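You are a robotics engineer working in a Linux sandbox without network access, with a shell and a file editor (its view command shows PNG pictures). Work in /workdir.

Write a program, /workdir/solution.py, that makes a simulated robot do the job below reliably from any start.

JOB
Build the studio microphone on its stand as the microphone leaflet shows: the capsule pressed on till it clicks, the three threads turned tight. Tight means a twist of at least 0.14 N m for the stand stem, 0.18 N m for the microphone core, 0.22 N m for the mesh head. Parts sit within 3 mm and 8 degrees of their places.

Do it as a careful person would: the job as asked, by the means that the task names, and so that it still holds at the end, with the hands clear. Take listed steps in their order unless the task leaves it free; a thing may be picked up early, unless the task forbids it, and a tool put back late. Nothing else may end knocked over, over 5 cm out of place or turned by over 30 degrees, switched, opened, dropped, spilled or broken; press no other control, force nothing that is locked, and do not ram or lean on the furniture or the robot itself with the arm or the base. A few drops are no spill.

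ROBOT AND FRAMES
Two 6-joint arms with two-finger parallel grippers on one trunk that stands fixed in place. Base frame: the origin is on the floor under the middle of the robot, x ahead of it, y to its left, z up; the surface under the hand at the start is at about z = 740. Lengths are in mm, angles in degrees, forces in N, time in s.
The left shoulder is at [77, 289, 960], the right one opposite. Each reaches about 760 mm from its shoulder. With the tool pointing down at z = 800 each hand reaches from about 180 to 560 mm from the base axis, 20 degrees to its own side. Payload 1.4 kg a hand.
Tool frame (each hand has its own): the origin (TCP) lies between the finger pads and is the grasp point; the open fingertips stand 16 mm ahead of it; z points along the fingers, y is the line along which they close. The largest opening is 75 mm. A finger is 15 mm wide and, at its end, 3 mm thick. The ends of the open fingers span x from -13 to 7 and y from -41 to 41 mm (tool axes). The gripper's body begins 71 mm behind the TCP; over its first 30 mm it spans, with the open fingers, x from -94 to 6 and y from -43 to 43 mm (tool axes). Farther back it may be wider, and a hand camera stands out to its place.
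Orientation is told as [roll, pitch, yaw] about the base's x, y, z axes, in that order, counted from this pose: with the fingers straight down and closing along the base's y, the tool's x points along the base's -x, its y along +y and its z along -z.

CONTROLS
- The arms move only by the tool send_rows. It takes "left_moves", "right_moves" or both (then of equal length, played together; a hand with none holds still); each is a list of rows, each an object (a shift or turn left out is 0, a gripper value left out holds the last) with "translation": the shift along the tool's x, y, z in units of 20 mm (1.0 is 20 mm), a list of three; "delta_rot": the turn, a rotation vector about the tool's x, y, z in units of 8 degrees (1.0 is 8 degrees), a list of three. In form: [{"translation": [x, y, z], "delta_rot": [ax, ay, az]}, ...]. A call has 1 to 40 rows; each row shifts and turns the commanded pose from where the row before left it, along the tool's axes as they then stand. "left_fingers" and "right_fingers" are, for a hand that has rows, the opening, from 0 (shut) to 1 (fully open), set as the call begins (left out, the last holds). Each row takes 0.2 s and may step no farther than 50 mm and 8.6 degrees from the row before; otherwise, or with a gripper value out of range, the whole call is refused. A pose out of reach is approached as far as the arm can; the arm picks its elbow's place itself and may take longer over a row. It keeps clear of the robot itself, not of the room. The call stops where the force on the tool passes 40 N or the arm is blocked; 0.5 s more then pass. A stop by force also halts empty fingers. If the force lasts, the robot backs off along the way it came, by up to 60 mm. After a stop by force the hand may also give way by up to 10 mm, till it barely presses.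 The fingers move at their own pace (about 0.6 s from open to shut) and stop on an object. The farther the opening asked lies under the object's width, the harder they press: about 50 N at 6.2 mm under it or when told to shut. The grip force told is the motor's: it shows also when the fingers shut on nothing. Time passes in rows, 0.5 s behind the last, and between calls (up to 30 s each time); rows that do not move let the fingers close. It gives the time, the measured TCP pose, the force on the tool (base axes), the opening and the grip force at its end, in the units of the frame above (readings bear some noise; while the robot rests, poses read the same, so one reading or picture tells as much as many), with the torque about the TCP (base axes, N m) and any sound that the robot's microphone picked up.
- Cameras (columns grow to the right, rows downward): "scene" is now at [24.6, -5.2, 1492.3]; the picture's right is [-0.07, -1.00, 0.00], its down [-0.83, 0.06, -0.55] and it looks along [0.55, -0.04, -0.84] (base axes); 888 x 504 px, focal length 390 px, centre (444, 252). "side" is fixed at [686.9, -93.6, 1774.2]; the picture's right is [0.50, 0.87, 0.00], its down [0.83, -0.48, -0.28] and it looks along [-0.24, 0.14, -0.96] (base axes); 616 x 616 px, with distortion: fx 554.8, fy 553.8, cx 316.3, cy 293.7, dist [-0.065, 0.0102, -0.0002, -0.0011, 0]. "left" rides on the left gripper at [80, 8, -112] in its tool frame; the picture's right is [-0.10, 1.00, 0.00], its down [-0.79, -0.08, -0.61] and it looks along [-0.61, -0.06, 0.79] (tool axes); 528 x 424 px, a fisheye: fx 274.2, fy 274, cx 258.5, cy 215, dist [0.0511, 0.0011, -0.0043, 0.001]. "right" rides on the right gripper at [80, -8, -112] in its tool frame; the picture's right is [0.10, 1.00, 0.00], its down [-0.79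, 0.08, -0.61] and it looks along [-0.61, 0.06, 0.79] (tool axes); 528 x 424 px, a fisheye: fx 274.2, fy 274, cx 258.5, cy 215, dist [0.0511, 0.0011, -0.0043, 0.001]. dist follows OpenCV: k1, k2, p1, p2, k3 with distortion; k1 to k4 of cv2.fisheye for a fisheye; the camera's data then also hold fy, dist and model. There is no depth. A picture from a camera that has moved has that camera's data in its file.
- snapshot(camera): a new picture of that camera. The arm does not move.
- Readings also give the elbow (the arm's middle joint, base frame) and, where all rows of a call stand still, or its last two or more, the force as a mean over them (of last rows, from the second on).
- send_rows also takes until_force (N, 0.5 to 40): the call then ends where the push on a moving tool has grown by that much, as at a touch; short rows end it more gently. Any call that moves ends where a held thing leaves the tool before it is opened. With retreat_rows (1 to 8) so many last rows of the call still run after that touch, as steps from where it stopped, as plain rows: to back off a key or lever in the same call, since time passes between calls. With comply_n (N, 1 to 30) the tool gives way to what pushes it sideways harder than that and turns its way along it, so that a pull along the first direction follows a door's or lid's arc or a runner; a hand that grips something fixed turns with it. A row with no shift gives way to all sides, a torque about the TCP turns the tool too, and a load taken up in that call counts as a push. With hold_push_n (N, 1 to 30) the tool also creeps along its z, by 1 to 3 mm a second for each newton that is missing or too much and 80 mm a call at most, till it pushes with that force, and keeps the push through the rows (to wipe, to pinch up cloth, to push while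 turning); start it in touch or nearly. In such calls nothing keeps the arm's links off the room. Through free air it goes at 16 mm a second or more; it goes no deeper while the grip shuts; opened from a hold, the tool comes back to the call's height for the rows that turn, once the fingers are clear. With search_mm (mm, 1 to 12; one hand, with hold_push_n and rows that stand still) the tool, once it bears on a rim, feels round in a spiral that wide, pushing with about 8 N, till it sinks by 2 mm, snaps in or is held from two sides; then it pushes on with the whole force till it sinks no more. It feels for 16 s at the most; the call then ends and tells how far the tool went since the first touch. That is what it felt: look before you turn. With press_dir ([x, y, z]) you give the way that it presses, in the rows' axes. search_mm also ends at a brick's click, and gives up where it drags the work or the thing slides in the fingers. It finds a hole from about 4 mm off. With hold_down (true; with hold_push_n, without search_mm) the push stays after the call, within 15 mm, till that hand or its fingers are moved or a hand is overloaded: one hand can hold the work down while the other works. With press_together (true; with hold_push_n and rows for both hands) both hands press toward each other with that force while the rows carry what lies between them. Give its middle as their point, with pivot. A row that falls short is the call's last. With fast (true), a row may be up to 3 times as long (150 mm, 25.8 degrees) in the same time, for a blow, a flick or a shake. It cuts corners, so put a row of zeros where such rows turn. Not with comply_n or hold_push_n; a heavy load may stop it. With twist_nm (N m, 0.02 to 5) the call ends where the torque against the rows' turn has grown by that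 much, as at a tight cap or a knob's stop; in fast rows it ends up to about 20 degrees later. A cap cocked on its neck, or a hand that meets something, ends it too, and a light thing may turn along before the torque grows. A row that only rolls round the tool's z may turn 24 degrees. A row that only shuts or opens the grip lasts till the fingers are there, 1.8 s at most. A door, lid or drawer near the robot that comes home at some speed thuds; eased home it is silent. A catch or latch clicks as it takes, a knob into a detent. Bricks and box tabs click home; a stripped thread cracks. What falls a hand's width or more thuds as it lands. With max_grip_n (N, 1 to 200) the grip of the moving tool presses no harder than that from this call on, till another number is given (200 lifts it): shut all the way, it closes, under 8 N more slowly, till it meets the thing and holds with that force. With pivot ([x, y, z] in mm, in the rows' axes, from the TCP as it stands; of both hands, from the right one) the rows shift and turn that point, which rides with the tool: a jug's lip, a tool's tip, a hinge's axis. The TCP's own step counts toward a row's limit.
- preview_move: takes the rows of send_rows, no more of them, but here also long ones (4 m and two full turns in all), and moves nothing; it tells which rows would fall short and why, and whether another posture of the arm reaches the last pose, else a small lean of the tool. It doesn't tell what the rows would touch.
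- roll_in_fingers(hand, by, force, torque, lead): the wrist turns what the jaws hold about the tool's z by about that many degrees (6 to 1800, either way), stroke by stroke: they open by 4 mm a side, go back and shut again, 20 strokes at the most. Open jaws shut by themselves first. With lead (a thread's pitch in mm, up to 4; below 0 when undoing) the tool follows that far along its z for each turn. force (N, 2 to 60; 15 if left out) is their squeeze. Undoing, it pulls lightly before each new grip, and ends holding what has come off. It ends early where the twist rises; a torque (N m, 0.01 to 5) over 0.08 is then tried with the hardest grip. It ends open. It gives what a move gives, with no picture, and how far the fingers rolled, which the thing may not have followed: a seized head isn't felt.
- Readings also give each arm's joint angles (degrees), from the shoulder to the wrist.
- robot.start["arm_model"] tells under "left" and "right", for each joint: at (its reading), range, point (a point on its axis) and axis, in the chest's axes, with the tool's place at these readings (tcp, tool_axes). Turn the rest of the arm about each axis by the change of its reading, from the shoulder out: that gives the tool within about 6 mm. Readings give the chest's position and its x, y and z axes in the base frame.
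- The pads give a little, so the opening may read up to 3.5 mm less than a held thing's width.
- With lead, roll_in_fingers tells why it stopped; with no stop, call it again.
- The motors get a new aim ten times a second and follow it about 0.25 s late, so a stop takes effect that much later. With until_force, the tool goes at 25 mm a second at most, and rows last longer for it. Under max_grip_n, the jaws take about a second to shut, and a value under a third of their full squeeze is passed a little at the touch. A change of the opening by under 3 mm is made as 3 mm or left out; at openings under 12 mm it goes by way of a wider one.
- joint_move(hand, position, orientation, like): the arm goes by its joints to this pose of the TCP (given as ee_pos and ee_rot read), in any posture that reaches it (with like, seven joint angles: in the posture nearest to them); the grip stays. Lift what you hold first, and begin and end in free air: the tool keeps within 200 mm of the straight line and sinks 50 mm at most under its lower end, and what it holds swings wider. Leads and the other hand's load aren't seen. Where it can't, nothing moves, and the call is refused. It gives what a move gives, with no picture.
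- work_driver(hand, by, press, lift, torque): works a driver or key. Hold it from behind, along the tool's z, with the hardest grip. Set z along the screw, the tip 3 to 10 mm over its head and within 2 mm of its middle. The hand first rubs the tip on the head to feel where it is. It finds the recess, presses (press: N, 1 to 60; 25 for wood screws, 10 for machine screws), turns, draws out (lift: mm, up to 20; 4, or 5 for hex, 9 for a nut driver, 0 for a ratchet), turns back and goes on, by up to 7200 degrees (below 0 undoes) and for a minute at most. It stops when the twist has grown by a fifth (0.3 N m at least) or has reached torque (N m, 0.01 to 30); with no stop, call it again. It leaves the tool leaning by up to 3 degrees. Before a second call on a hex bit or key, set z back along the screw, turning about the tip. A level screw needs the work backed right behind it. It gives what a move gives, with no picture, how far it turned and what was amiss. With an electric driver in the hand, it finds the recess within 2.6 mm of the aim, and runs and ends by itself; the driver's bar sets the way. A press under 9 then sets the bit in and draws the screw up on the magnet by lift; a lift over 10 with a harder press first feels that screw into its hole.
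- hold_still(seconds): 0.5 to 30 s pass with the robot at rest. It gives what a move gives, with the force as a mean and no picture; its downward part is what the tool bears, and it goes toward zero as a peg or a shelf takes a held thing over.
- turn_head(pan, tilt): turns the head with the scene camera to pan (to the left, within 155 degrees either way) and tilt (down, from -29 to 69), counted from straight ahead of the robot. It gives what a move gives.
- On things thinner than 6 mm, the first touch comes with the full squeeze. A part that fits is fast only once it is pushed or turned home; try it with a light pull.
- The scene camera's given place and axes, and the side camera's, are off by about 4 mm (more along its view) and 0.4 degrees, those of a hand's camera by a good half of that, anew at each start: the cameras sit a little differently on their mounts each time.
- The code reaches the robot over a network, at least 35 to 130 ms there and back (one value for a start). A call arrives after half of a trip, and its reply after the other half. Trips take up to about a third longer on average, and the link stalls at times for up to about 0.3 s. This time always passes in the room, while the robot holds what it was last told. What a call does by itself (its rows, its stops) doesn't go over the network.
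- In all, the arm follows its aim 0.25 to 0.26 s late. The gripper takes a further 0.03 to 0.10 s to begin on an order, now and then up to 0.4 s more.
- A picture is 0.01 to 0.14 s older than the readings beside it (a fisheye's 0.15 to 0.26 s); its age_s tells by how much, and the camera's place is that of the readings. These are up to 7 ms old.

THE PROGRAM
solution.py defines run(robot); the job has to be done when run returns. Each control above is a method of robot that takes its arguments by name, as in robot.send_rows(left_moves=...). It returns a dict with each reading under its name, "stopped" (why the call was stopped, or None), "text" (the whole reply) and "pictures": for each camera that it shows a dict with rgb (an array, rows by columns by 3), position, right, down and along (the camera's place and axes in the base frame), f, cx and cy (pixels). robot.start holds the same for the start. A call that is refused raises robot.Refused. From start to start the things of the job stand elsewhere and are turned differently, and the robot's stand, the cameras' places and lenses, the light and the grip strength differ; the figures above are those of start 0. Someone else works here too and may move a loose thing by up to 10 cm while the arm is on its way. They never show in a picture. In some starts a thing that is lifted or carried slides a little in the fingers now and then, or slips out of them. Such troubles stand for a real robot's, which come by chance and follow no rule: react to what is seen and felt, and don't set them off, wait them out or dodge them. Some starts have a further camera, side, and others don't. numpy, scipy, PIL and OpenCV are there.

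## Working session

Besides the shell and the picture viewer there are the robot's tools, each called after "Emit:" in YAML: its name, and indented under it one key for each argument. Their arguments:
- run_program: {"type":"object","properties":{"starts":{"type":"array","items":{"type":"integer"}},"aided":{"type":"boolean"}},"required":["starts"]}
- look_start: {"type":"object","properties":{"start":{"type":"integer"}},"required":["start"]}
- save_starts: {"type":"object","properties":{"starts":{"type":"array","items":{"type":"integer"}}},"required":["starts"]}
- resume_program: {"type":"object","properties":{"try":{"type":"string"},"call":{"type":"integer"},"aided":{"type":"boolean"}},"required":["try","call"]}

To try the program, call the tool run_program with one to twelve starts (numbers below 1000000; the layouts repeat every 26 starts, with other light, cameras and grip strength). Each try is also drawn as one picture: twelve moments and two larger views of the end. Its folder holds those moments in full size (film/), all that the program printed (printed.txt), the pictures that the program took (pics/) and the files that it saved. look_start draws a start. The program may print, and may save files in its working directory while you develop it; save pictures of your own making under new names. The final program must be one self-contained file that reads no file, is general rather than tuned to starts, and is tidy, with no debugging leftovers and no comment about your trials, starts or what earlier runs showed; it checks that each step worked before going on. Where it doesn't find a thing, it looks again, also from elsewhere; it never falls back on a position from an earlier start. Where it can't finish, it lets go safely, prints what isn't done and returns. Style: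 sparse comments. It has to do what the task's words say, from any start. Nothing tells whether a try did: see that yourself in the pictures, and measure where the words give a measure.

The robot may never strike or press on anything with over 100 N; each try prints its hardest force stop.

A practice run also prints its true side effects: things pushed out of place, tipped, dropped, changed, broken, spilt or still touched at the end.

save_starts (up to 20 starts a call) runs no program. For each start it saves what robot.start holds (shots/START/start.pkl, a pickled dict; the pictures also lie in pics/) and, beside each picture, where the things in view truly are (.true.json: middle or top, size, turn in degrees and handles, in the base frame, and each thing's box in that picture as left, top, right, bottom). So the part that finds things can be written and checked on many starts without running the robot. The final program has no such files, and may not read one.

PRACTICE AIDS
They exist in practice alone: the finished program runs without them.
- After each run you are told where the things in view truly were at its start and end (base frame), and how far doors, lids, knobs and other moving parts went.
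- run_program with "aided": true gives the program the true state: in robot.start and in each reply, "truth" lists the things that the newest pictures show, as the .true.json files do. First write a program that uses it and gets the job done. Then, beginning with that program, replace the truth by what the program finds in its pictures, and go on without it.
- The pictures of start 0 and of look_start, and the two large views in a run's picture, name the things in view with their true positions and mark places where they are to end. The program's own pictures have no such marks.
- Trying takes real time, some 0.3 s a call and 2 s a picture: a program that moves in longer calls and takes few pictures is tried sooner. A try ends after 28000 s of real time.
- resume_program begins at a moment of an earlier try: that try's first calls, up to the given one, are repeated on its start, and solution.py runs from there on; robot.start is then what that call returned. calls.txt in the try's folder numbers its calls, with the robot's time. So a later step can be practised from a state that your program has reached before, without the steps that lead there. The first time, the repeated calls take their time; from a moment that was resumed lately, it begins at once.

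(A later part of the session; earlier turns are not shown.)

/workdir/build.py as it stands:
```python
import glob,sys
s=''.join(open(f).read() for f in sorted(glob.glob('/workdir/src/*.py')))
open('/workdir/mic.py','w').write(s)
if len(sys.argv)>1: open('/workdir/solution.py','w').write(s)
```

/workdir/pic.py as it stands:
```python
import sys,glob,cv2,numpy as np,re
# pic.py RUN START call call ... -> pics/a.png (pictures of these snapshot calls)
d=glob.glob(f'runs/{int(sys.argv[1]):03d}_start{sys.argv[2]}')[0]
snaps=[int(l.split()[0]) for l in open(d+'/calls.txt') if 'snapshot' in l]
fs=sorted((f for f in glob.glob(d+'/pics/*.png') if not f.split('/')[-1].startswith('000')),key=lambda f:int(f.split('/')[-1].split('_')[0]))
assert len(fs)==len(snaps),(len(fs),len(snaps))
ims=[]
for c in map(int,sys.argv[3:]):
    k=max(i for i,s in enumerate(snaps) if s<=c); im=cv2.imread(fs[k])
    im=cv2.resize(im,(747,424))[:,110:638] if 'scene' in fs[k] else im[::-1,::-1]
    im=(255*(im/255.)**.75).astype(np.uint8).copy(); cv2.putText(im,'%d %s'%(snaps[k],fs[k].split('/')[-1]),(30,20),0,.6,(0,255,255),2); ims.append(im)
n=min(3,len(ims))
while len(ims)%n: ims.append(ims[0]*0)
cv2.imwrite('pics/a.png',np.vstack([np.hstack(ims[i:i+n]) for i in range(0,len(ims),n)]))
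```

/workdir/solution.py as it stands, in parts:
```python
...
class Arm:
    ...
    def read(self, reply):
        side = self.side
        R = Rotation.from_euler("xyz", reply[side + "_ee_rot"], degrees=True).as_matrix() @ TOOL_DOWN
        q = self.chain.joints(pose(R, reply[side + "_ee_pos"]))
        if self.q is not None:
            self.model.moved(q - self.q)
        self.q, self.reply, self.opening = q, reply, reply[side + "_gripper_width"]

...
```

```bash
cd /workdir && tail -25 fake.py; export OMP_NUM_THREADS=1 OPENBLAS_NUM_THREADS=1; time timeout 400 python3 fake.py '(21,6)' 2>&1 | tail -20; awk 'length>120{print FILENAME": "FNR}' src/*.py
```

```text
def _pr(*a): CUR[-1].txt+=' [%s @%s]'%(sys.exc_info()[1],'<'.join(f.name for f in traceback.extract_tb(sys.exc_info()[2])[::-1][:4]))
mic.print=_pr
mic.anchor=lambda *a:np.zeros(3)
def make(n,jit=0):
    rng=np.random.default_rng(n); tr=layout_truth(n%26); J=Dry(Fake(n%26)); J.txt=''; CUR.append(J)
    J.board=shift(np.round(np.array(tr['pop shield']['centre'])+[-72,240,0],-1)*[1,1,0]+[0,0,752])
    J.poses={k:(lambda p,k=k,sg=rng.choice([1,-1]):truth_pose(p,tr[NAMES[k]],sg,J.board)) for k in NAMES}
    for a in J.arms: a.model.x[:9]=rng.normal(size=9)*a.model.SPREAD[:9]*.8
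    return J
def one(a):
    n,only=a; J=make(n)
    try:
        if only:
            J.begin(); steps=J.screw,J.seat_down,J.screw,J.seat_down,J.seat_down,J.press,J.screw,J.seat_down
            for p,f in zip(J.layout.parts,steps):
                if p.name.split()[-1] in only: J.survey(); J.fit(p,f)
                else: p.pose=J.layout.seat(p); p.fitted=True
        else: J.build([])
        J.withdraw()
    except Trouble as e: J.txt+=' END[%s]'%e
    except Exception: J.txt+=traceback.format_exc()[-500:]
    return '== %d base %s t%.0f'%(n,J.layout.base.pose[:2,3],J.robot.t)+J.txt.replace('\n   ',' | ')
if __name__=='__main__':
    with mp.Pool(2) as P:
        for r in P.imap(one,[(n,sys.argv[2:]) for n in eval(sys.argv[1])]): print(r,flush=True)
== 21 base [530. -70.] t1112 | stem: l-40/24>U l45/24 S212 (9s) | damper: r25/34 (5s) | core: l60/35 S128 (7s) | sleeve: l55/44 (5s) | ring: r25/46 (4s) | capsule: r-45/25a28>L r60/25 (14s) | head: r60/45 S112 (8s) | shield: r70/14 (8s)
== 6 base [430.  30.] t1067 | stem: l-75/24>L r60/24W11 S222 (16s) | damper: l20/34 (5s) | core: l-65/35>L r60/35 S222 (18s) | sleeve: l25/44 (6s) | ring: r50/46 (5s) | capsule: l45/25 (10s) | head: l40/45 S158 (9s) | shield: r70/14 (8s)
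real	1m21.433s
user	2m19.334s
sys	0m1.462s
```

```bash
cd /workdir && export OMP_NUM_THREADS=1 OPENBLAS_NUM_THREADS=1; time timeout 560 python3 fake.py 'range(26)' core 2>&1 | tail -30
```

```text
== 0 base [480. -70.] t276 | core: l-50/35>U l55/35 S208 (12s)
== 1 base [480.  30.] t267 | core: l55/35 S148 (6s)
== 2 base [430.  30.] t229 | core: l60/35 S222 (9s)
== 3 base [530.  30.] t286 | core: l60/35 S112 (6s)
== 4 base [480.  30.] t310 | core: l-100/35>L l60/35 S138 (9s)
== 5 base [480. -70.] t285 | core: r95/35>L r60/35 S172 (14s)
== 6 base [430.  30.] t271 | core: l-65/35>L r60/35 S222 (19s)
== 7 base [430. -20.] t254 | core: l60/35 S212 (9s)
== 8 base [480.  30.] t315 | core: l-65/35>L r60/35 S138 (13s)
== 9 base [530.  80.] t271 | core: l60/35 S142 (6s)
== 10 base [ 530. -120.] t293 | core: l60/35W2 S128 (7s)
== 11 base [430. -20.] t238 | core: l60/35 S222 (8s)
== 12 base [480. -20.] t294 | core: l95/35>L l60/35 S142 (10s)
== 13 base [ 430. -120.] t260 | core: r-45/35>U r25/35 S222 (19s)
== 14 base [ 530. -120.] t296 | core: r-40/35>U r35/35 S148 (13s)
== 15 base [480.  80.] t234 | core: l60/35 S222 (7s)
== 16 base [430. -70.] t262 | core: r-100/35>L r60/35 S222 (16s)
== 17 base [480.  30.] t291 | core: l115/35>L l60/35 S158 (12s)
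== 18 base [530. -20.] t292 | core: l60/35 S118 (6s)
== 19 base [580. -70.] t322 | core: l-40/35>U l60/35 S118 (12s)
== 20 base [ 530. -120.] t281 | core: r55/35 S122 (7s)
== 21 base [530. -70.] t286 | core: l60/35 S128 (7s)
== 22 base [480. -70.] t260 | core: l60/35 S172 (6s)
== 23 base [480.  30.] t294 | core: l95/35>L l60/35 S148 (13s)
== 24 base [480. -20.] t283 | core: l55/35 S138 (7s)
== 25 base [430.  30.] t233 | core: l55/35 S222 (8s)
real	2m26.615s
user	4m46.161s
sys	0m1.864s
```

```bash
cd /workdir && python3 build.py x && cp solution.py old/solution_060.py && cp -r src old/src_060 && python3 -c "import ast;ast.parse(open('solution.py').read())" && wc -l solution.py && head -30 solution.py
```

```text
2325 solution.py
"""Builds the studio microphone on its stand.

Lengths are in mm, angles in degrees, poses are 4x4 matrices in the base frame. Every round part
has its origin in the middle of its underside and z along its axis.
"""
import itertools
from collections import namedtuple
from contextlib import suppress
from copy import copy
from functools import cache, cached_property

import cv2
import numpy as np
from scipy.ndimage import gaussian_filter
from scipy.sparse.csgraph import dijkstra
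from scipy.spatial.transform import Rotation

X, Y, Z = np.eye(3)
TOOL_DOWN = np.diag([-1.0, 1.0, -1.0])


class Trouble(Exception):
    """A step did not work out."""


# ---------------------------------------------------------------- geometry

def norm(v):
    return np.linalg.norm(v, axis=-1)
```

Emit:
run_program:
  starts: [104,107,117,151]

```text
start 104: the program ran to its end; ended at 1640 s after 746 calls; force stops 0; side effects: none; picture: runs/062_start104/film.png
truly, at the start (base frame, mm): rubber damper middle [342.0, 180.0, 757.0], turned 69.0 degrees; microphone sleeve middle [645.0, 147.0, 762.0], turned 88.0 degrees; trim ring middle [329.0, -147.0, 754.0], turned -128.0 degrees; pop shield middle [542.0, -310.0, 852.0], turned -90.0 degrees; stand stem middle [342.0, 46.0, 764.0], turned -54.0 degrees; microphone core middle [639.0, 381.0, 760.0], turned 52.0 degrees; microphone capsule middle [602.0, -185.0, 762.0], turned 67.0 degrees; mesh head middle [401.0, -216.0, 775.0], turned 12.0 degrees; microphone stand base middle [480.0, -70.0, 768.0], turned -90.0 degrees; microphone work board middle [470.0, -70.0, 754.0], turned -90.0 degrees; folded orange t-shirt middle [463.0, -510.0, 771.0], turned -89.0 degrees
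truly, at the end (base frame, mm): rubber damper middle [481.0, -68.0, 821.0], turned 38.0 degrees; microphone sleeve middle [482.0, -69.0, 868.0], turned -31.0 degrees; trim ring middle [481.0, -68.0, 897.0], turned -141.0 degrees; pop shield middle [427.0, -68.0, 866.0], turned -91.0 degrees; stand stem middle [481.0, -69.0, 805.0], turned 119.0 degrees; microphone core middle [481.0, -69.0, 872.0], turned 14.0 degrees; microphone capsule middle [481.0, -69.0, 919.0], turned 79.0 degrees; mesh head middle [481.0, -69.0, 924.0], turned 17.0 degrees; folded orange t-shirt middle [463.0, -510.0, 771.0], turned -89.0 degrees; folded orange t-shirt middle [473.0, -506.0, 750.0], turned -91.0 degrees; yellow block middle [515.0, 658.0, 752.0], turned -86.0 degrees; red block middle [593.0, 658.0, 765.0], turned -95.0 degrees
The microphone is built.

start 107: the program ran to its end; ended at 1939 s after 842 calls; force stops 0; side effects: none; picture: runs/062_start107/film.png
truly, at the start (base frame, mm): rubber damper middle [518.0, 292.0, 757.0], turned 176.0 degrees; microphone sleeve middle [408.0, 30.0, 776.0], turned -56.0 degrees; trim ring middle [411.0, -249.0, 756.0], turned 107.0 degrees; pop shield middle [592.0, -210.0, 852.0], turned -90.0 degrees; stand stem middle [499.0, 363.0, 752.0], turned 108.0 degrees; microphone core middle [421.0, 284.0, 772.0], turned -14.0 degrees; microphone capsule middle [439.0, -88.0, 762.0], turned -124.0 degrees; mesh head middle [704.0, -128.0, 762.0], turned 93.0 degrees; microphone stand base middle [530.0, 30.0, 768.0], turned -90.0 degrees; microphone work board middle [520.0, 30.0, 754.0], turned -90.0 degrees; folded orange t-shirt middle [513.0, -410.0, 771.0], turned -89.0 degrees; folded orange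 t-shirt middle [523.0, -406.0, 750.0], turned -91.0 degrees
truly, at the end (base frame, mm): rubber damper middle [533.0, 29.0, 821.0], turned 146.0 degrees; microphone sleeve middle [532.0, 29.0, 868.0], turned -48.0 degrees; trim ring middle [532.0, 29.0, 897.0], turned 135.0 degrees; pop shield middle [478.0, 30.0, 866.0], turned -91.0 degrees; stand stem middle [532.0, 29.0, 805.0], turned 72.0 degrees; microphone core middle [532.0, 29.0, 872.0], turned 121.0 degrees; microphone capsule middle [532.0, 29.0, 919.0], turned -112.0 degrees; mesh head middle [532.0, 29.0, 924.0], turned 53.0 degrees; folded orange t-shirt middle [513.0, -410.0, 771.0], turned -89.0 degrees; folded orange t-shirt middle [523.0, -406.0, 750.0], turned -91.0 degrees; earplug case middle [530.0, -695.0, 749.0], turned -2.0 degrees
The microphone is built.

start 117: the program ran to its end; ended at 1536 s after 672 calls; force stops 0; side effects: none; picture: runs/062_start117/film.png
truly, at the start (base frame, mm): rubber damper middle [561.0, 11.0, 754.0], turned -52.0 degrees; microphone sleeve middle [303.0, 139.0, 776.0], turned -100.0 degrees; trim ring middle [402.0, -357.0, 756.0], turned -7.0 degrees; pop shield middle [492.0, -360.0, 852.0], turned -90.0 degrees; stand stem middle [532.0, 119.0, 764.0], turned -143.0 degrees; microphone core middle [445.0, 84.0, 772.0], turned -74.0 degrees; microphone capsule middle [554.0, -88.0, 762.0], turned 124.0 degrees; mesh head middle [602.0, -307.0, 762.0], turned 89.0 degrees; folded orange t-shirt middle [413.0, -560.0, 771.0], turned -89.0 degrees; folded orange t-shirt middle [423.0, -556.0, 750.0], turned -91.0 degrees; yellow block middle [465.0, 608.0, 752.0], turned -86.0 degrees; red block middle [543.0, 608.0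, 765.0], turned -95.0 degrees; teal block middle [621.0, 608.0, 777.0], turned -87.0 degrees
truly, at the end (base frame, mm): rubber damper middle [430.0, -119.0, 821.0], turned -45.0 degrees; microphone sleeve middle [430.0, -119.0, 868.0], turned -137.0 degrees; trim ring middle [430.0, -119.0, 897.0], turned 30.0 degrees; pop shield middle [375.0, -118.0, 866.0], turned -90.0 degrees; stand stem middle [430.0, -119.0, 805.0], turned 164.0 degrees; microphone core middle [430.0, -119.0, 872.0], turned 109.0 degrees; microphone capsule middle [430.0, -119.0, 919.0], turned 104.0 degrees; mesh head middle [430.0, -119.0, 924.0], turned 171.0 degrees; folded orange t-shirt middle [413.0, -560.0, 771.0], turned -89.0 degrees; folded orange t-shirt middle [423.0, -556.0, 750.0], turned -91.0 degrees; yellow block middle [465.0, 608.0, 752.0], turned -86.0 degrees; red block middle [543.0, 608.0, 765.0], turned -95.0 degrees; microphone stand base middle [430.0, -119.0, 768.0], turned -91.0 degrees; microphone work board middle [420.0, -120.0, 754.0], turned -90.0 degrees; teal block middle [621.0, 608.0, 777.0], turned -87.0 degrees
The microphone is built.

start 151: the program ran to its end; ended at 1767 s after 774 calls; force stops 0; side effects: none; picture: runs/062_start151/film.png
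truly, at the start (base frame, mm): rubber damper middle [401.0, -98.0, 757.0], turned -85.0 degrees; microphone sleeve middle [529.0, 215.0, 776.0], turned -176.0 degrees; trim ring middle [415.0, -270.0, 756.0], turned 116.0 degrees; pop shield middle [592.0, -310.0, 852.0], turned -90.0 degrees; stand stem middle [447.0, 232.0, 764.0], turned -97.0 degrees; microphone core middle [409.0, 16.0, 772.0], turned -22.0 degrees; microphone capsule middle [679.0, -259.0, 752.0], turned 93.0 degrees; mesh head middle [477.0, -189.0, 775.0], turned 114.0 degrees; microphone stand base middle [530.0, -70.0, 768.0], turned -90.0 degrees; microphone work board middle [520.0, -70.0, 754.0], turned -90.0 degrees; folded orange t-shirt middle [513.0, -510.0, 771.0], turned -89.0 degrees; folded orange t-shirt middle [523.0, -506.0, 750.0], turned -91.0 degrees
truly, at the end (base frame, mm): rubber damper middle [532.0, -69.0, 821.0], turned -84.0 degrees; microphone sleeve middle [532.0, -69.0, 868.0], turned 156.0 degrees; trim ring middle [532.0, -69.0, 897.0], turned 129.0 degrees; pop shield middle [477.0, -68.0, 866.0], turned -91.0 degrees; stand stem middle [531.0, -69.0, 805.0], turned 31.0 degrees; microphone core middle [531.0, -69.0, 872.0], turned 159.0 degrees; microphone capsule middle [531.0, -69.0, 919.0], turned -142.0 degrees; mesh head middle [531.0, -69.0, 924.0], turned 117.0 degrees; folded orange t-shirt middle [513.0, -510.0, 771.0], turned -89.0 degrees; folded orange t-shirt middle [523.0, -506.0, 750.0], turned -91.0 degrees; yellow block middle [565.0, 658.0, 752.0], turned -86.0 degrees
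The microphone is built.
```

```bash
cd /workdir; cat runs/062_start*/printed.txt
```

```text
The microphone is built.
The microphone is built.
The microphone is built.
The microphone is built.
```

View /workdir/runs/062_start151/film.png

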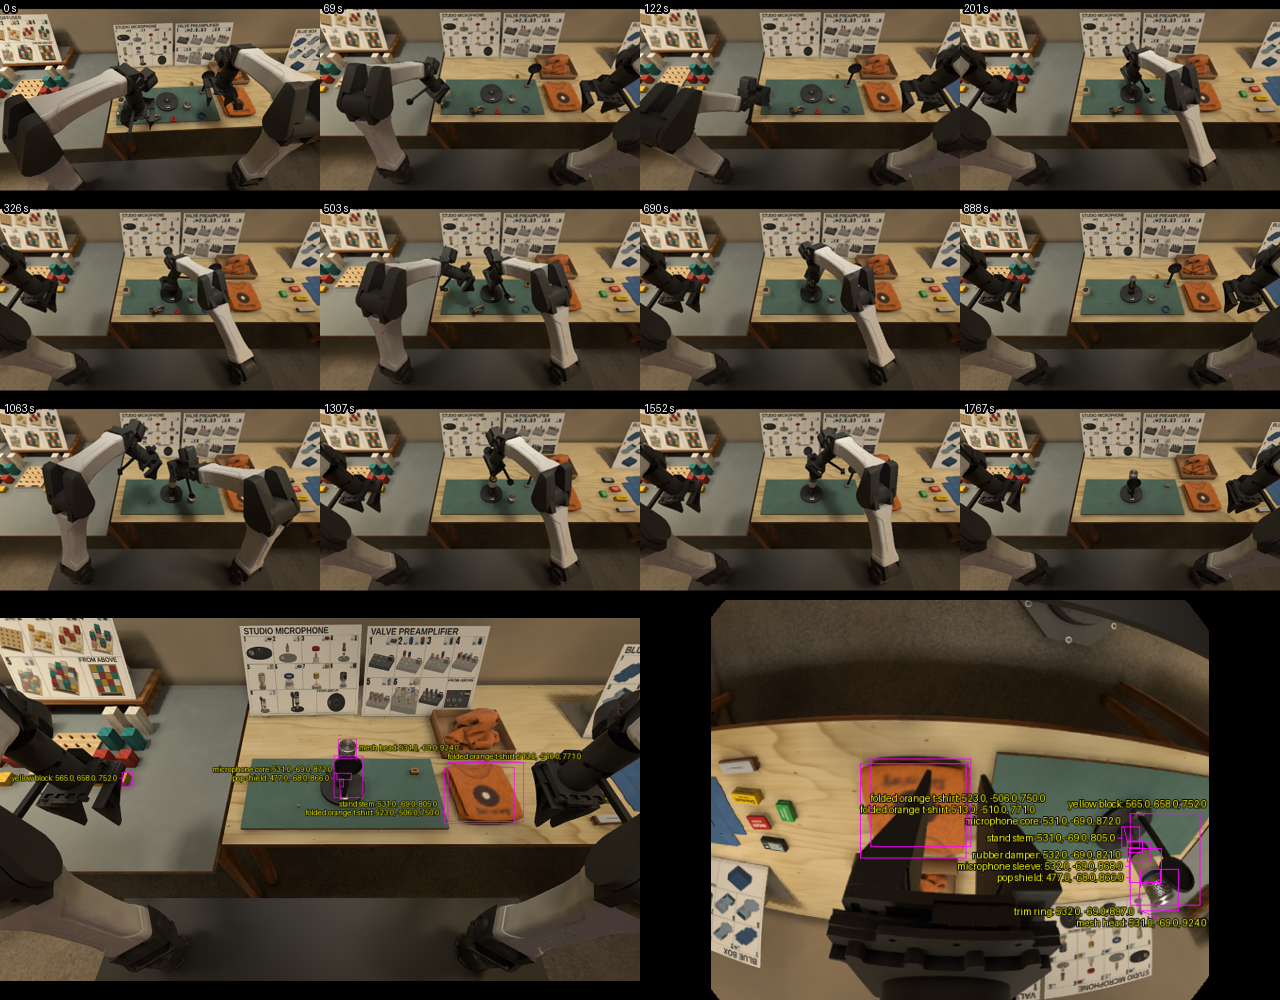

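Emit:
run_program:
  starts: [105,112,113,122]

```text
start 105: the program ran to its end; ended at 1527 s after 679 calls; force stops 0; side effects: none; picture: runs/063_start105/film.png
truly, at the start (base frame, mm): rubber damper middle [602.0, 307.0, 757.0], turned 0.0 degrees; microphone sleeve middle [492.0, 208.0, 776.0], turned -105.0 degrees; trim ring middle [332.0, -171.0, 755.0], turned -98.0 degrees; pop shield middle [542.0, -210.0, 852.0], turned -90.0 degrees; stand stem middle [359.0, 262.0, 764.0], turned -78.0 degrees; microphone core middle [324.0, 148.0, 768.0], turned 121.0 degrees; microphone capsule middle [521.0, 136.0, 762.0], turned 82.0 degrees; mesh head middle [600.0, -11.0, 775.0], turned -84.0 degrees; microphone stand base middle [480.0, 30.0, 768.0], turned -90.0 degrees; microphone work board middle [470.0, 30.0, 754.0], turned -90.0 degrees
truly, at the end (base frame, mm): rubber damper middle [481.0, 31.0, 821.0], turned -50.0 degrees; microphone sleeve middle [481.0, 31.0, 868.0], turned -127.0 degrees; trim ring middle [480.0, 31.0, 897.0], turned 31.0 degrees; pop shield middle [426.0, 31.0, 866.0], turned -90.0 degrees; stand stem middle [481.0, 31.0, 805.0], turned 174.0 degrees; microphone core middle [481.0, 31.0, 872.0], turned 126.0 degrees; microphone capsule middle [481.0, 31.0, 919.0], turned 70.0 degrees; mesh head middle [481.0, 31.0, 924.0], turned -69.0 degrees; folded orange t-shirt middle [463.0, -410.0, 771.0], turned -89.0 degrees; folded orange t-shirt middle [473.0, -406.0, 750.0], turned -91.0 degrees; earplug case middle [480.0, -695.0, 749.0], turned -2.0 degrees
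The microphone is built.

start 112: the program ran to its end; ended at 1579 s after 708 calls; force stops 0; side effects: none; picture: runs/063_start112/film.png
truly, at the start (base frame, mm): rubber damper middle [344.0, 169.0, 757.0], turned 58.0 degrees; microphone sleeve middle [469.0, 253.0, 776.0], turned 116.0 degrees; trim ring middle [381.0, -241.0, 756.0], turned -4.0 degrees; pop shield middle [542.0, -210.0, 852.0], turned -90.0 degrees; stand stem middle [432.0, 315.0, 764.0], turned -89.0 degrees; microphone core middle [597.0, 173.0, 770.0], turned -53.0 degrees; microphone capsule middle [602.0, -62.0, 762.0], turned -110.0 degrees; mesh head middle [599.0, -144.0, 775.0], turned -135.0 degrees; folded orange t-shirt middle [463.0, -410.0, 771.0], turned -89.0 degrees; microphone stand base middle [480.0, 30.0, 768.0], turned -90.0 degrees; folded orange t-shirt middle [473.0, -405.0, 750.0], turned -91.0 degrees; microphone work board middle [470.0, 30.0, 754.0], turned -90.0 degrees; earplug case middle [480.0, -695.0, 749.0], turned -2.0 degrees
truly, at the end (base frame, mm): rubber damper middle [481.0, 30.0, 821.0], turned 72.0 degrees; microphone sleeve middle [481.0, 31.0, 868.0], turned 91.0 degrees; trim ring middle [480.0, 31.0, 897.0], turned 24.0 degrees; pop shield middle [426.0, 30.0, 866.0], turned -91.0 degrees; stand stem middle [481.0, 30.0, 805.0], turned 35.0 degrees; microphone core middle [481.0, 30.0, 872.0], turned 161.0 degrees; microphone capsule middle [481.0, 30.0, 919.0], turned -93.0 degrees; mesh head middle [481.0, 30.0, 924.0], turned -52.0 degrees; folded orange t-shirt middle [463.0, -410.0, 771.0], turned -89.0 degrees; folded orange t-shirt middle [473.0, -405.0, 750.0], turned -91.0 degrees; earplug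 case middle [480.0, -695.0, 749.0], turned -2.0 degrees
The microphone is built.

start 113: the program ran to its end; ended at 1588 s after 730 calls; force stops 0; side effects: none; picture: runs/063_start113/film.png
truly, at the start (base frame, mm): rubber damper middle [431.0, 344.0, 757.0], turned 2.0 degrees; microphone sleeve middle [403.0, 181.0, 776.0], turned 84.0 degrees; trim ring middle [399.0, 8.0, 756.0], turned 44.0 degrees; pop shield middle [592.0, -160.0, 852.0], turned -90.0 degrees; stand stem middle [605.0, 393.0, 764.0], turned -176.0 degrees; microphone core middle [497.0, 378.0, 771.0], turned 175.0 degrees; microphone capsule middle [465.0, -84.0, 762.0], turned 39.0 degrees; mesh head middle [651.0, 192.0, 775.0], turned -177.0 degrees; microphone stand base middle [530.0, 80.0, 768.0], turned -90.0 degrees; microphone work board middle [520.0, 80.0, 754.0], turned -90.0 degrees
truly, at the end (base frame, mm): rubber damper middle [529.0, 80.0, 821.0], turned -32.0 degrees; microphone sleeve middle [529.0, 80.0, 868.0], turned 73.0 degrees; trim ring middle [528.0, 80.0, 897.0], turned 42.0 degrees; pop shield middle [474.0, 81.0, 866.0], turned -89.0 degrees; stand stem middle [529.0, 80.0, 805.0], turned -175.0 degrees; microphone core middle [529.0, 80.0, 872.0], turned 125.0 degrees; microphone capsule middle [529.0, 80.0, 919.0], turned 48.0 degrees; mesh head middle [529.0, 80.0, 924.0], turned 159.0 degrees; folded orange t-shirt middle [513.0, -360.0, 771.0], turned -89.0 degrees; folded orange t-shirt middle [523.0, -356.0, 750.0], turned -91.0 degrees; earplug case middle [530.0, -645.0, 749.0], turned -2.0 degrees
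The microphone is built.

start 122: the program ran to its end; ended at 2057 s after 899 calls; force stops 0; side effects: none; picture: runs/063_start122/film.png
truly, at the start (base frame, mm): rubber damper middle [568.0, 246.0, 757.0], turned -63.0 degrees; microphone sleeve middle [419.0, 103.0, 776.0], turned 34.0 degrees; trim ring middle [502.0, -291.0, 756.0], turned 42.0 degrees; pop shield middle [592.0, -260.0, 852.0], turned -90.0 degrees; stand stem middle [506.0, 215.0, 764.0], turned -93.0 degrees; microphone core middle [425.0, 180.0, 772.0], turned -168.0 degrees; microphone capsule middle [540.0, -213.0, 762.0], turned 155.0 degrees; mesh head middle [679.0, -26.0, 763.0], turned 5.0 degrees; microphone stand base middle [530.0, -20.0, 768.0], turned -90.0 degrees; microphone work board middle [520.0, -20.0, 754.0], turned -90.0 degrees; yellow block middle [565.0, 708.0, 752.0], turned -86.0 degrees
truly, at the end (base frame, mm): rubber damper middle [531.0, -19.0, 821.0], turned -86.0 degrees; microphone sleeve middle [531.0, -19.0, 868.0], turned 13.0 degrees; trim ring middle [531.0, -20.0, 897.0], turned 75.0 degrees; pop shield middle [475.0, -19.0, 866.0], turned -90.0 degrees; stand stem middle [531.0, -19.0, 805.0], turned 169.0 degrees; microphone core middle [531.0, -19.0, 872.0], turned 169.0 degrees; microphone capsule middle [531.0, -19.0, 919.0], turned 174.0 degrees; mesh head middle [531.0, -19.0, 924.0], turned -15.0 degrees; folded orange t-shirt middle [513.0, -460.0, 771.0], turned -89.0 degrees; folded orange t-shirt middle [523.0, -456.0, 750.0], turned -91.0 degrees
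Trouble with the stand stem: a move of the left hand fell short (stopped in row 7 (left hand): the held thing left the tool; the commanded pose is now the measured one).
Trouble with the stand stem: a move of the left hand fell short (stopped in row 6 (left hand): the held thing left the tool; the commanded pose is now the measured one).
Trouble with the stand stem: a move of the left hand fell short (stopped in row 7 (left hand): the held thing left the tool; the commanded pose is now the measured one).
The microphone is built.
```

```bash
cd /workdir; sed -n 20,150p runs/063_start122/calls.txt | awk '{printf "%s:%s ",$1,substr($4,1,4)}'; echo; ls runs/063_start122/pics | grep png | head -40 | tr '\n' ' '
```

```text
20:send 21:send 22:snap 23:send 24:send 25:send 26:send 27:hold 28:send 29:send 30:send 31:send 32:join 33:join 34:join 35:snap 36:snap 37:send 38:snap 39:send 40:snap 41:send 42:snap 43:send 44:snap 45:send 46:snap 47:send 48:snap 49:send 50:join 51:send 52:snap 53:send 54:snap 55:send 56:snap 57:send 58:snap 59:send 60:join 61:send 62:snap 63:send 64:snap 65:send 66:send 67:send 68:send 69:hold 70:send 71:send 72:send 73:send 74:join 75:join 76:join 77:snap 78:snap 79:send 80:snap 81:send 82:snap 83:send 84:snap 85:send 86:snap 87:send 88:snap 89:send 90:snap 91:send 92:join 93:send 94:snap 95:send 96:snap 97:send 98:snap 99:send 100:snap 101:send 102:join 103:send 104:snap 105:send 106:snap 107:send 108:send 109:send 110:send 111:send 112:send 113:snap 114:send 115:send 116:send 117:send 118:send 119:send 120:send 121:send 122:snap 123:send 124:snap 125:send 126:send 127:send 128:send 129:send 130:send 131:hold 132:send 133:send 134:send 135:send 136:join 137:join 138:join 139:snap 140:snap 141:send 142:snap 143:send 144:snap 145:send 146:snap 147:send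 148:snap 149:send 150:snap 
000_left.png 000_right.png 000_scene.png 000_side.png 004_scene.png 005_scene.png 008_left.png 010_left.png 015_right.png 018_right.png 024_left.png 028_left.png 045_scene.png 046_scene.png 049_left.png 051_left.png 054_left.png 056_left.png 059_left.png 061_left.png 066_right.png 069_right.png 071_right.png 074_right.png 079_left.png 082_left.png 097_scene.png 098_scene.png 100_left.png 103_left.png 105_left.png 107_left.png 109_left.png 112_left.png 116_right.png 118_right.png 121_right.png 123_right.png 128_left.png 130_left.png 
```

```bash
cd /workdir && python3 pic.py 63 122 19 22 36 62 64 78 104 106 113 122 124 140; sed -n 20,32p runs/063_start122/calls.txt
```

```text
20 61.8 s send_rows
21 65.2 s send_rows
22 65.3 s snapshot
23 72.1 s send_rows
24 73.5 s send_rows
25 75.9 s send_rows
26 77.6 s send_rows
27 79.7 s hold_still
28 80.9 s send_rows
29 82.7 s send_rows
30 84.9 s send_rows
31 88.4 s send_rows
32 89.3 s joint_move
```

View /workdir/pics/a.png

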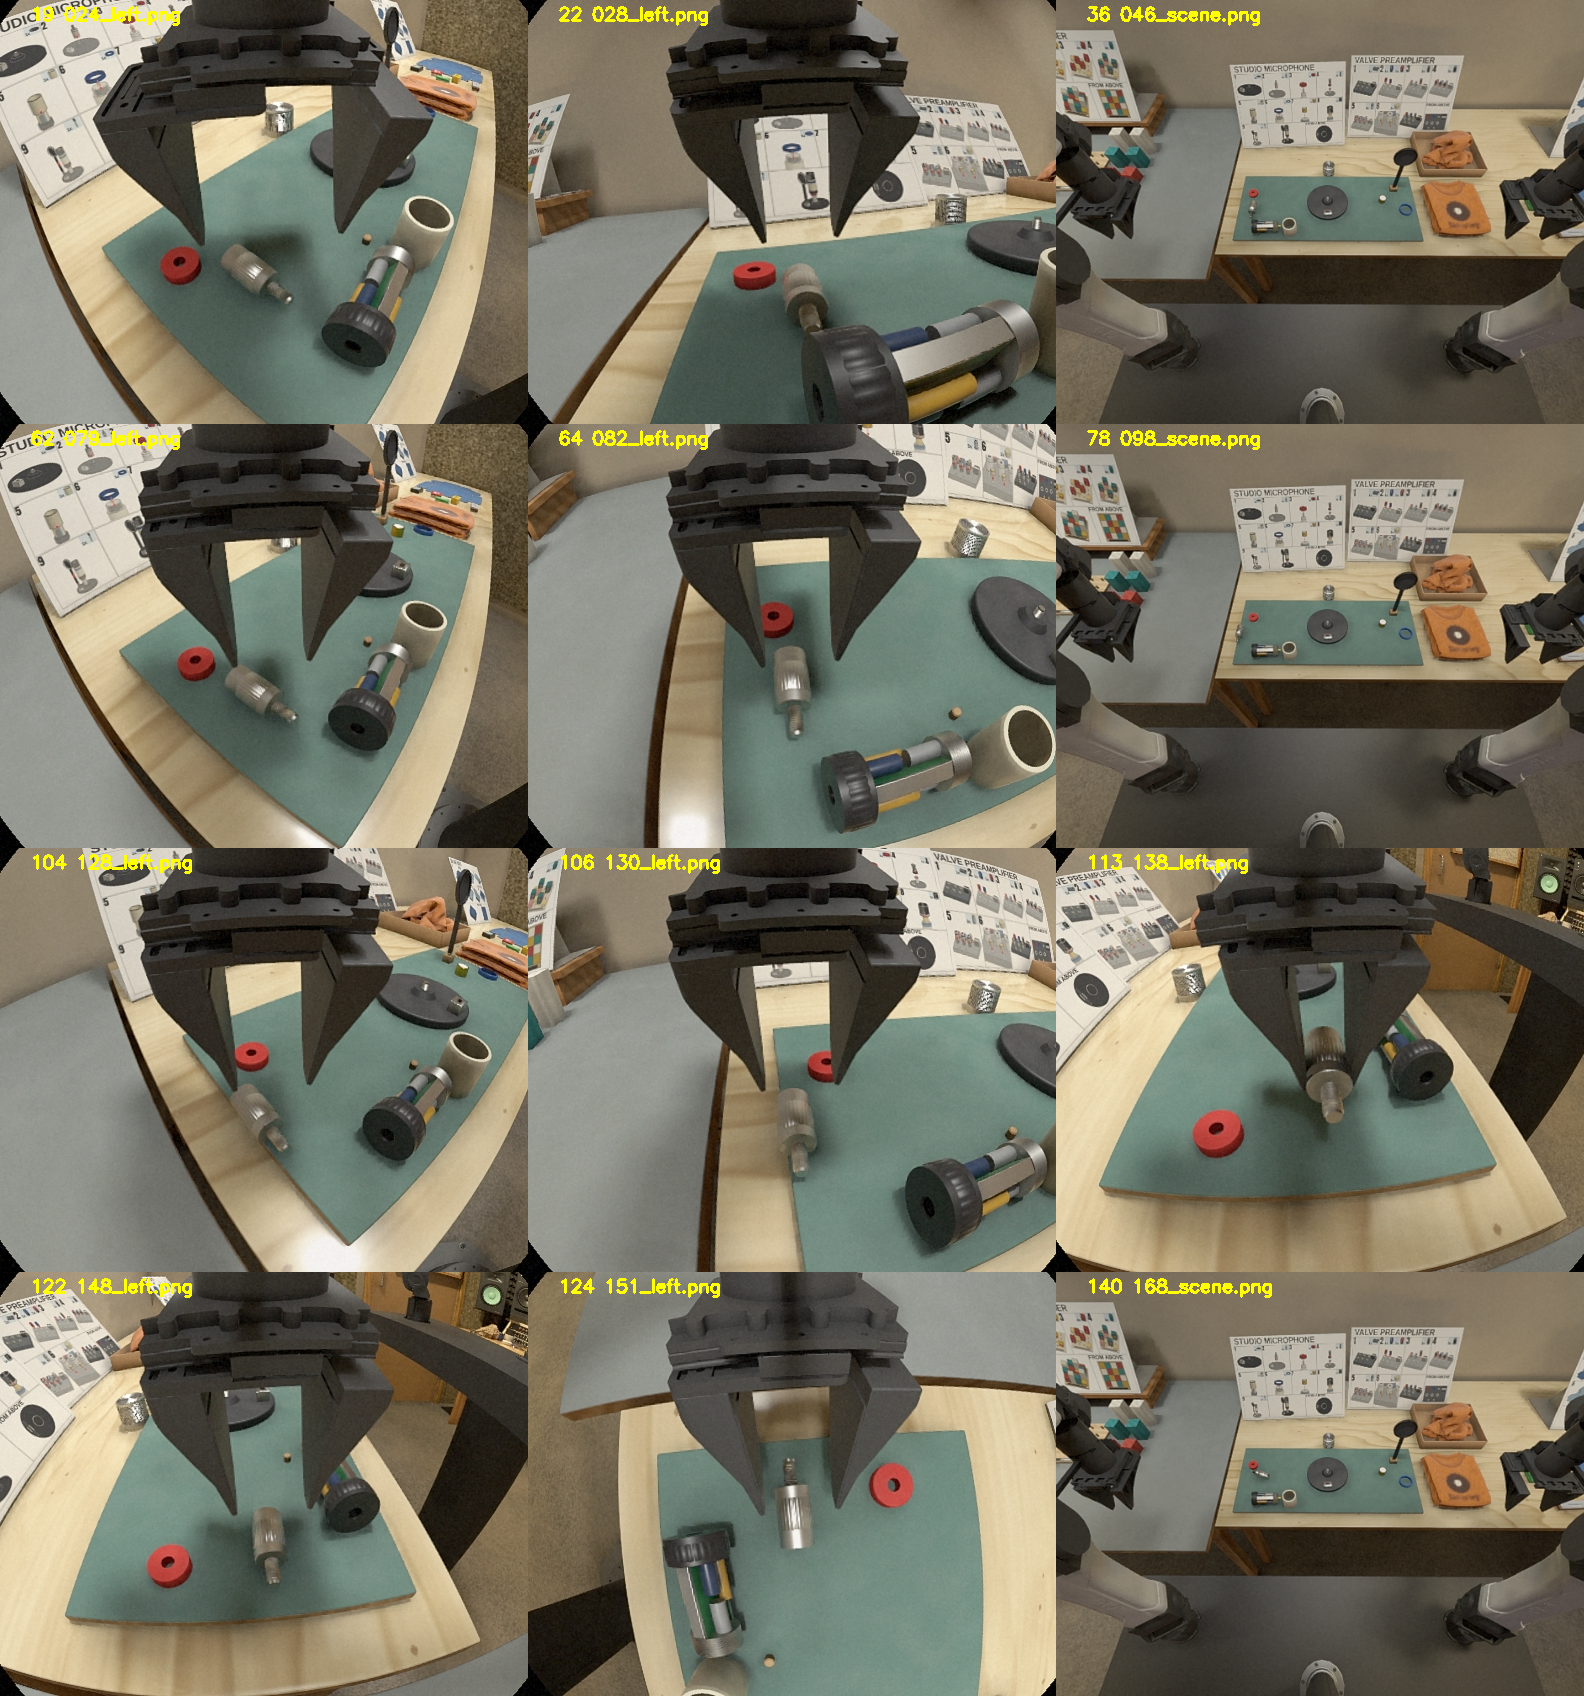

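Emit:
run_program:
  starts: [106,108,118,120]

```text
start 106: the program ran to its end; ended at 1488 s after 669 calls; force stops 0; side effects: none; picture: runs/064_start106/film.png
truly, at the start (base frame, mm): rubber damper middle [277.0, 265.0, 753.0], turned -80.0 degrees; microphone sleeve middle [502.0, 330.0, 776.0], turned -23.0 degrees; trim ring middle [289.0, -205.0, 756.0], turned 144.0 degrees; pop shield middle [492.0, -210.0, 852.0], turned -90.0 degrees; stand stem middle [309.0, 363.0, 752.0], turned 116.0 degrees; microphone core middle [400.0, 325.0, 770.0], turned -153.0 degrees; microphone capsule middle [472.0, 147.0, 762.0], turned 98.0 degrees; mesh head middle [511.0, -129.0, 775.0], turned 101.0 degrees; microphone stand base middle [430.0, 30.0, 768.0], turned -90.0 degrees; microphone work board middle [420.0, 30.0, 754.0], turned -90.0 degrees
truly, at the end (base frame, mm): rubber damper middle [432.0, 30.0, 821.0], turned -177.0 degrees; microphone sleeve middle [432.0, 30.0, 868.0], turned -64.0 degrees; trim ring middle [431.0, 30.0, 897.0], turned 101.0 degrees; pop shield middle [377.0, 30.0, 866.0], turned -90.0 degrees; stand stem middle [431.0, 30.0, 805.0], turned -37.0 degrees; microphone core middle [431.0, 30.0, 872.0], turned 137.0 degrees; microphone capsule middle [431.0, 30.0, 919.0], turned 83.0 degrees; mesh head middle [431.0, 30.0, 924.0], turned 148.0 degrees; folded orange t-shirt middle [413.0, -410.0, 771.0], turned -89.0 degrees; folded orange t-shirt middle [423.0, -406.0, 750.0], turned -91.0 degrees; earplug case middle [430.0, -695.0, 749.0], turned -2.0 degrees; yellow block middle [465.0, 758.0, 752.0], turned -86.0 degrees; orange t-shirt middle [665.0, -456.0, 778.0], its own corners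 (two of the hem, then the upper outer ends) [[653.0, -475.0, 745.0], [662.0, -423.0, 746.0], [636.0, -367.0, 745.0], [726.0, -505.0, 745.0]], the middle of its top edge [658.0, -430.0, 813.0], 18% lying open
The microphone is built.

start 108: the program ran to its end; ended at 1634 s after 736 calls; force stops 0; side effects: none; picture: runs/064_start108/film.png
truly, at the start (base frame, mm): rubber damper middle [330.0, 138.0, 754.0], turned -80.0 degrees; microphone sleeve middle [414.0, 209.0, 776.0], turned -97.0 degrees; trim ring middle [349.0, -77.0, 756.0], turned 156.0 degrees; pop shield middle [542.0, -210.0, 852.0], turned -90.0 degrees; stand stem middle [455.0, 153.0, 764.0], turned -92.0 degrees; microphone core middle [621.0, 298.0, 766.0], turned 2.0 degrees; microphone capsule middle [399.0, -157.0, 762.0], turned -107.0 degrees; mesh head middle [488.0, -82.0, 775.0], turned 95.0 degrees; microphone stand base middle [480.0, 30.0, 768.0], turned -90.0 degrees; microphone work board middle [470.0, 30.0, 754.0], turned -90.0 degrees; folded orange t-shirt middle [463.0, -410.0, 771.0], turned -89.0 degrees; folded orange t-shirt middle [473.0, -406.0, 750.0], turned -91.0 degrees
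truly, at the end (base frame, mm): rubber damper middle [481.0, 30.0, 821.0], turned 165.0 degrees; microphone sleeve middle [480.0, 30.0, 868.0], turned -87.0 degrees; trim ring middle [480.0, 31.0, 897.0], turned 150.0 degrees; pop shield middle [426.0, 31.0, 866.0], turned -91.0 degrees; stand stem middle [480.0, 30.0, 805.0], turned 174.0 degrees; microphone core middle [480.0, 30.0, 872.0], turned 166.0 degrees; microphone capsule middle [480.0, 30.0, 919.0], turned -93.0 degrees; mesh head middle [480.0, 30.0, 924.0], turned 103.0 degrees; folded orange t-shirt middle [463.0, -410.0, 771.0], turned -89.0 degrees; folded orange t-shirt middle [473.0, -406.0, 750.0], turned -91.0 degrees; earplug case middle [480.0, -695.0, 749.0], turned -2.0 degrees
The microphone is built.

start 118: the program ran to its end; ended at 1687 s after 740 calls; force stops 0; side effects: none; picture: runs/064_start118/film.png
truly, at the start (base frame, mm): rubber damper middle [633.0, 55.0, 757.0], turned 4.0 degrees; microphone sleeve middle [461.0, 91.0, 776.0], turned -133.0 degrees; trim ring middle [430.0, -332.0, 756.0], turned -172.0 degrees; pop shield middle [592.0, -360.0, 852.0], turned -90.0 degrees; stand stem middle [390.0, 116.0, 764.0], turned -3.0 degrees; microphone core middle [402.0, -49.0, 772.0], turned 97.0 degrees; microphone capsule middle [530.0, -270.0, 762.0], turned 106.0 degrees; mesh head middle [691.0, -313.0, 763.0], turned 75.0 degrees; microphone stand base middle [530.0, -120.0, 768.0], turned -90.0 degrees; microphone work board middle [520.0, -120.0, 754.0], turned -90.0 degrees; yellow block middle [565.0, 608.0, 752.0], turned -86.0 degrees; folded orange t-shirt middle [513.0, -560.0, 771.0], turned -89.0 degrees; folded orange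 t-shirt middle [523.0, -556.0, 750.0], turned -91.0 degrees
truly, at the end (base frame, mm): rubber damper middle [531.0, -119.0, 821.0], turned 0.0 degrees; microphone sleeve middle [531.0, -119.0, 868.0], turned -149.0 degrees; trim ring middle [531.0, -119.0, 897.0], turned -147.0 degrees; pop shield middle [476.0, -118.0, 866.0], turned -91.0 degrees; stand stem middle [531.0, -119.0, 805.0], turned 136.0 degrees; microphone core middle [531.0, -119.0, 872.0], turned 115.0 degrees; microphone capsule middle [531.0, -119.0, 919.0], turned 105.0 degrees; mesh head middle [531.0, -119.0, 924.0], turned 119.0 degrees; folded orange t-shirt middle [513.0, -560.0, 771.0], turned -89.0 degrees; folded orange t-shirt middle [523.0, -556.0, 750.0], turned -91.0 degrees; yellow block middle [565.0, 608.0, 752.0], turned -86.0 degrees
Trouble with the sleeve: a move of the right hand fell short (stopped in row 7 (right hand): the held thing left the tool; the commanded pose is now the measured one).
The microphone is built.

start 120: the program ran to its end; ended at 1607 s after 691 calls; force stops 0; side effects: none; picture: runs/064_start120/film.png
truly, at the start (base frame, mm): rubber damper middle [371.0, 248.0, 753.0], turned -43.0 degrees; microphone sleeve middle [520.0, 129.0, 776.0], turned -134.0 degrees; trim ring middle [288.0, 14.0, 756.0], turned 139.0 degrees; pop shield middle [492.0, -310.0, 852.0], turned -90.0 degrees; stand stem middle [299.0, -256.0, 764.0], turned -80.0 degrees; microphone core middle [270.0, -107.0, 767.0], turned 117.0 degrees; microphone capsule middle [554.0, -123.0, 762.0], turned 34.0 degrees; mesh head middle [433.0, -255.0, 775.0], turned 167.0 degrees; microphone stand base middle [430.0, -70.0, 768.0], turned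 -90.0 degrees; microphone work board middle [420.0, -70.0, 754.0], turned -90.0 degrees
truly, at the end (base frame, mm): rubber damper middle [430.0, -70.0, 821.0], turned 179.0 degrees; microphone sleeve middle [430.0, -70.0, 868.0], turned -160.0 degrees; trim ring middle [430.0, -70.0, 897.0], turned 68.0 degrees; pop shield middle [376.0, -69.0, 866.0], turned -91.0 degrees; stand stem middle [430.0, -70.0, 805.0], turned -61.0 degrees; microphone core middle [430.0, -70.0, 872.0], turned -172.0 degrees; microphone capsule middle [430.0, -70.0, 919.0], turned 43.0 degrees; mesh head middle [430.0, -70.0, 924.0], turned -178.0 degrees; folded orange t-shirt middle [413.0, -510.0, 771.0], turned -89.0 degrees; folded orange t-shirt middle [423.0, -506.0, 750.0], turned -91.0 degrees; yellow block middle [465.0, 658.0, 752.0], turned -86.0 degrees; red block middle [543.0, 658.0, 765.0], turned -95.0 degrees
Trouble with the stand stem: a move of the right hand fell short (stopped in row 5 (right hand): the held thing left the tool; the commanded pose is now the measured one).
The microphone is built.
```

```bash
cd /workdir; cmp solution.py old/solution_060.py && echo same; grep -n "open(\|pickle\|truth\|import \|print(\|sleep" solution.py; echo; grep -n "^\s*#" solution.py; awk 'length>120' solution.py | wc -l; python3 -m pyflakes solution.py 2>&1 | head; ls runs/064_start118/film; python3 - <<'EOF'
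import glob,cv2,numpy as np
ims=[]
for d in sorted(glob.glob('runs/06[234]_start*')):
    s=[f for f in sorted(glob.glob(d+'/pics/*.png'),key=lambda f:int(f.split('/')[-1].split('_')[0])) if 'scene' not in f][-1]
    im=cv2.imread(s)[::-1,::-1]; im=(255*(im/255.)**.75).astype(np.uint8).copy(); cv2.putText(im,d[5:],(20,22),0,.7,(0,255,255),2); ims.append(cv2.resize(im,None,fx=.8,fy=.8))
cv2.imwrite('pics/a.png',np.vstack([np.hstack(ims[i:i+4]) for i in range(0,12,4)]))
EOF
```

```text
same
6:import itertools
7:from collections import namedtuple
8:from contextlib import suppress
9:from copy import copy
10:from functools import cache, cached_property
12:import cv2
13:import numpy as np
14:from scipy.ndimage import gaussian_filter
15:from scipy.sparse.csgraph import dijkstra
16:from scipy.spatial.transform import Rotation
2301:                print("Trouble with the %s: %s." % (part.name, trouble))
2318:        print("Not done: %s. Still to fit: %s." % (trouble, ", ".join(p.name for p in make_parts()[1 + len(done):])))
2320:        print("The microphone is built.")
2325:            print("The hands are not parked: %s." % trouble)

26:# ---------------------------------------------------------------- geometry
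151:# ---------------------------------------------------------------- kinematics
223:# ---------------------------------------------------------------- cameras
365:# ---------------------------------------------------------------- the work board
369:# In the board's frame: the middle of the stand's base and of the shield's holder.
463:# ---------------------------------------------------------------- parts
465:# A cylinder (half: radius, half height) or a box (three half sizes), and the room to leave round it.
467:# A stretch of wall to grip, the turn about the part's axis that sets it square to the pads, and how far
468:# past that axis the fingertips may go.
471:# Means and spreads of red over green, blue over green, brightness (logs, against the board) and graininess.
484:# A face that is seen at a flatter slope than this shows no edges of its own.
665:# ---------------------------------------------------------------- keeping clear
667:# Through a finger: z, the pad's back edge in x (its front edge is at PAD_FRONT), the thickness.
671:# The room between each open pad and the part.
734:# ---------------------------------------------------------------- finding parts
736:# Where parts may lie, in the board's frame.
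739:# Scores from which a find counts at all, and from which it needs no second view.
1194:# ---------------------------------------------------------------- arms
1199:# Past this angle of the elbow, the joints' friction reads as a large force on the tool.
1567:# ---------------------------------------------------------------- choosing grips
1569:# H is the part's pose in the tool's frame, lean its tilt there, cost what the grip's weakness costs.
1571:# start is the part's pose, and spin and askew (a pose in the tool's frame) tell how the open fingers come round it.
1751:# ---------------------------------------------------------------- the bench
1753:# Spots of the board's frame that each hand looks at to search the bench. The first two serve for its calibration.
1973:# ---------------------------------------------------------------- assembly
1975:# The twist (N m, as reckoned from the wrist's give) at which a thread is tight with some to spare.
1977:# How far a thread is sure to run freely, and the finest step in turning it.
1979:# Where to aim, off the seen axis, on each try to enter a part.
1981:# The way in which a part feels for its entry, and how hard it presses (N) along it.
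1985:# How a part may have slid between the pads, and how it may have stuck on the stand.
0
python3.13: No module named pyflakes
00_0s.png
01_68s.png
02_129s.png
03_212s.png
04_329s.png
05_493s.png
06_677s.png
07_875s.png
08_989s.png
09_1199s.png
10_1427s.png
11_1687s.png
```

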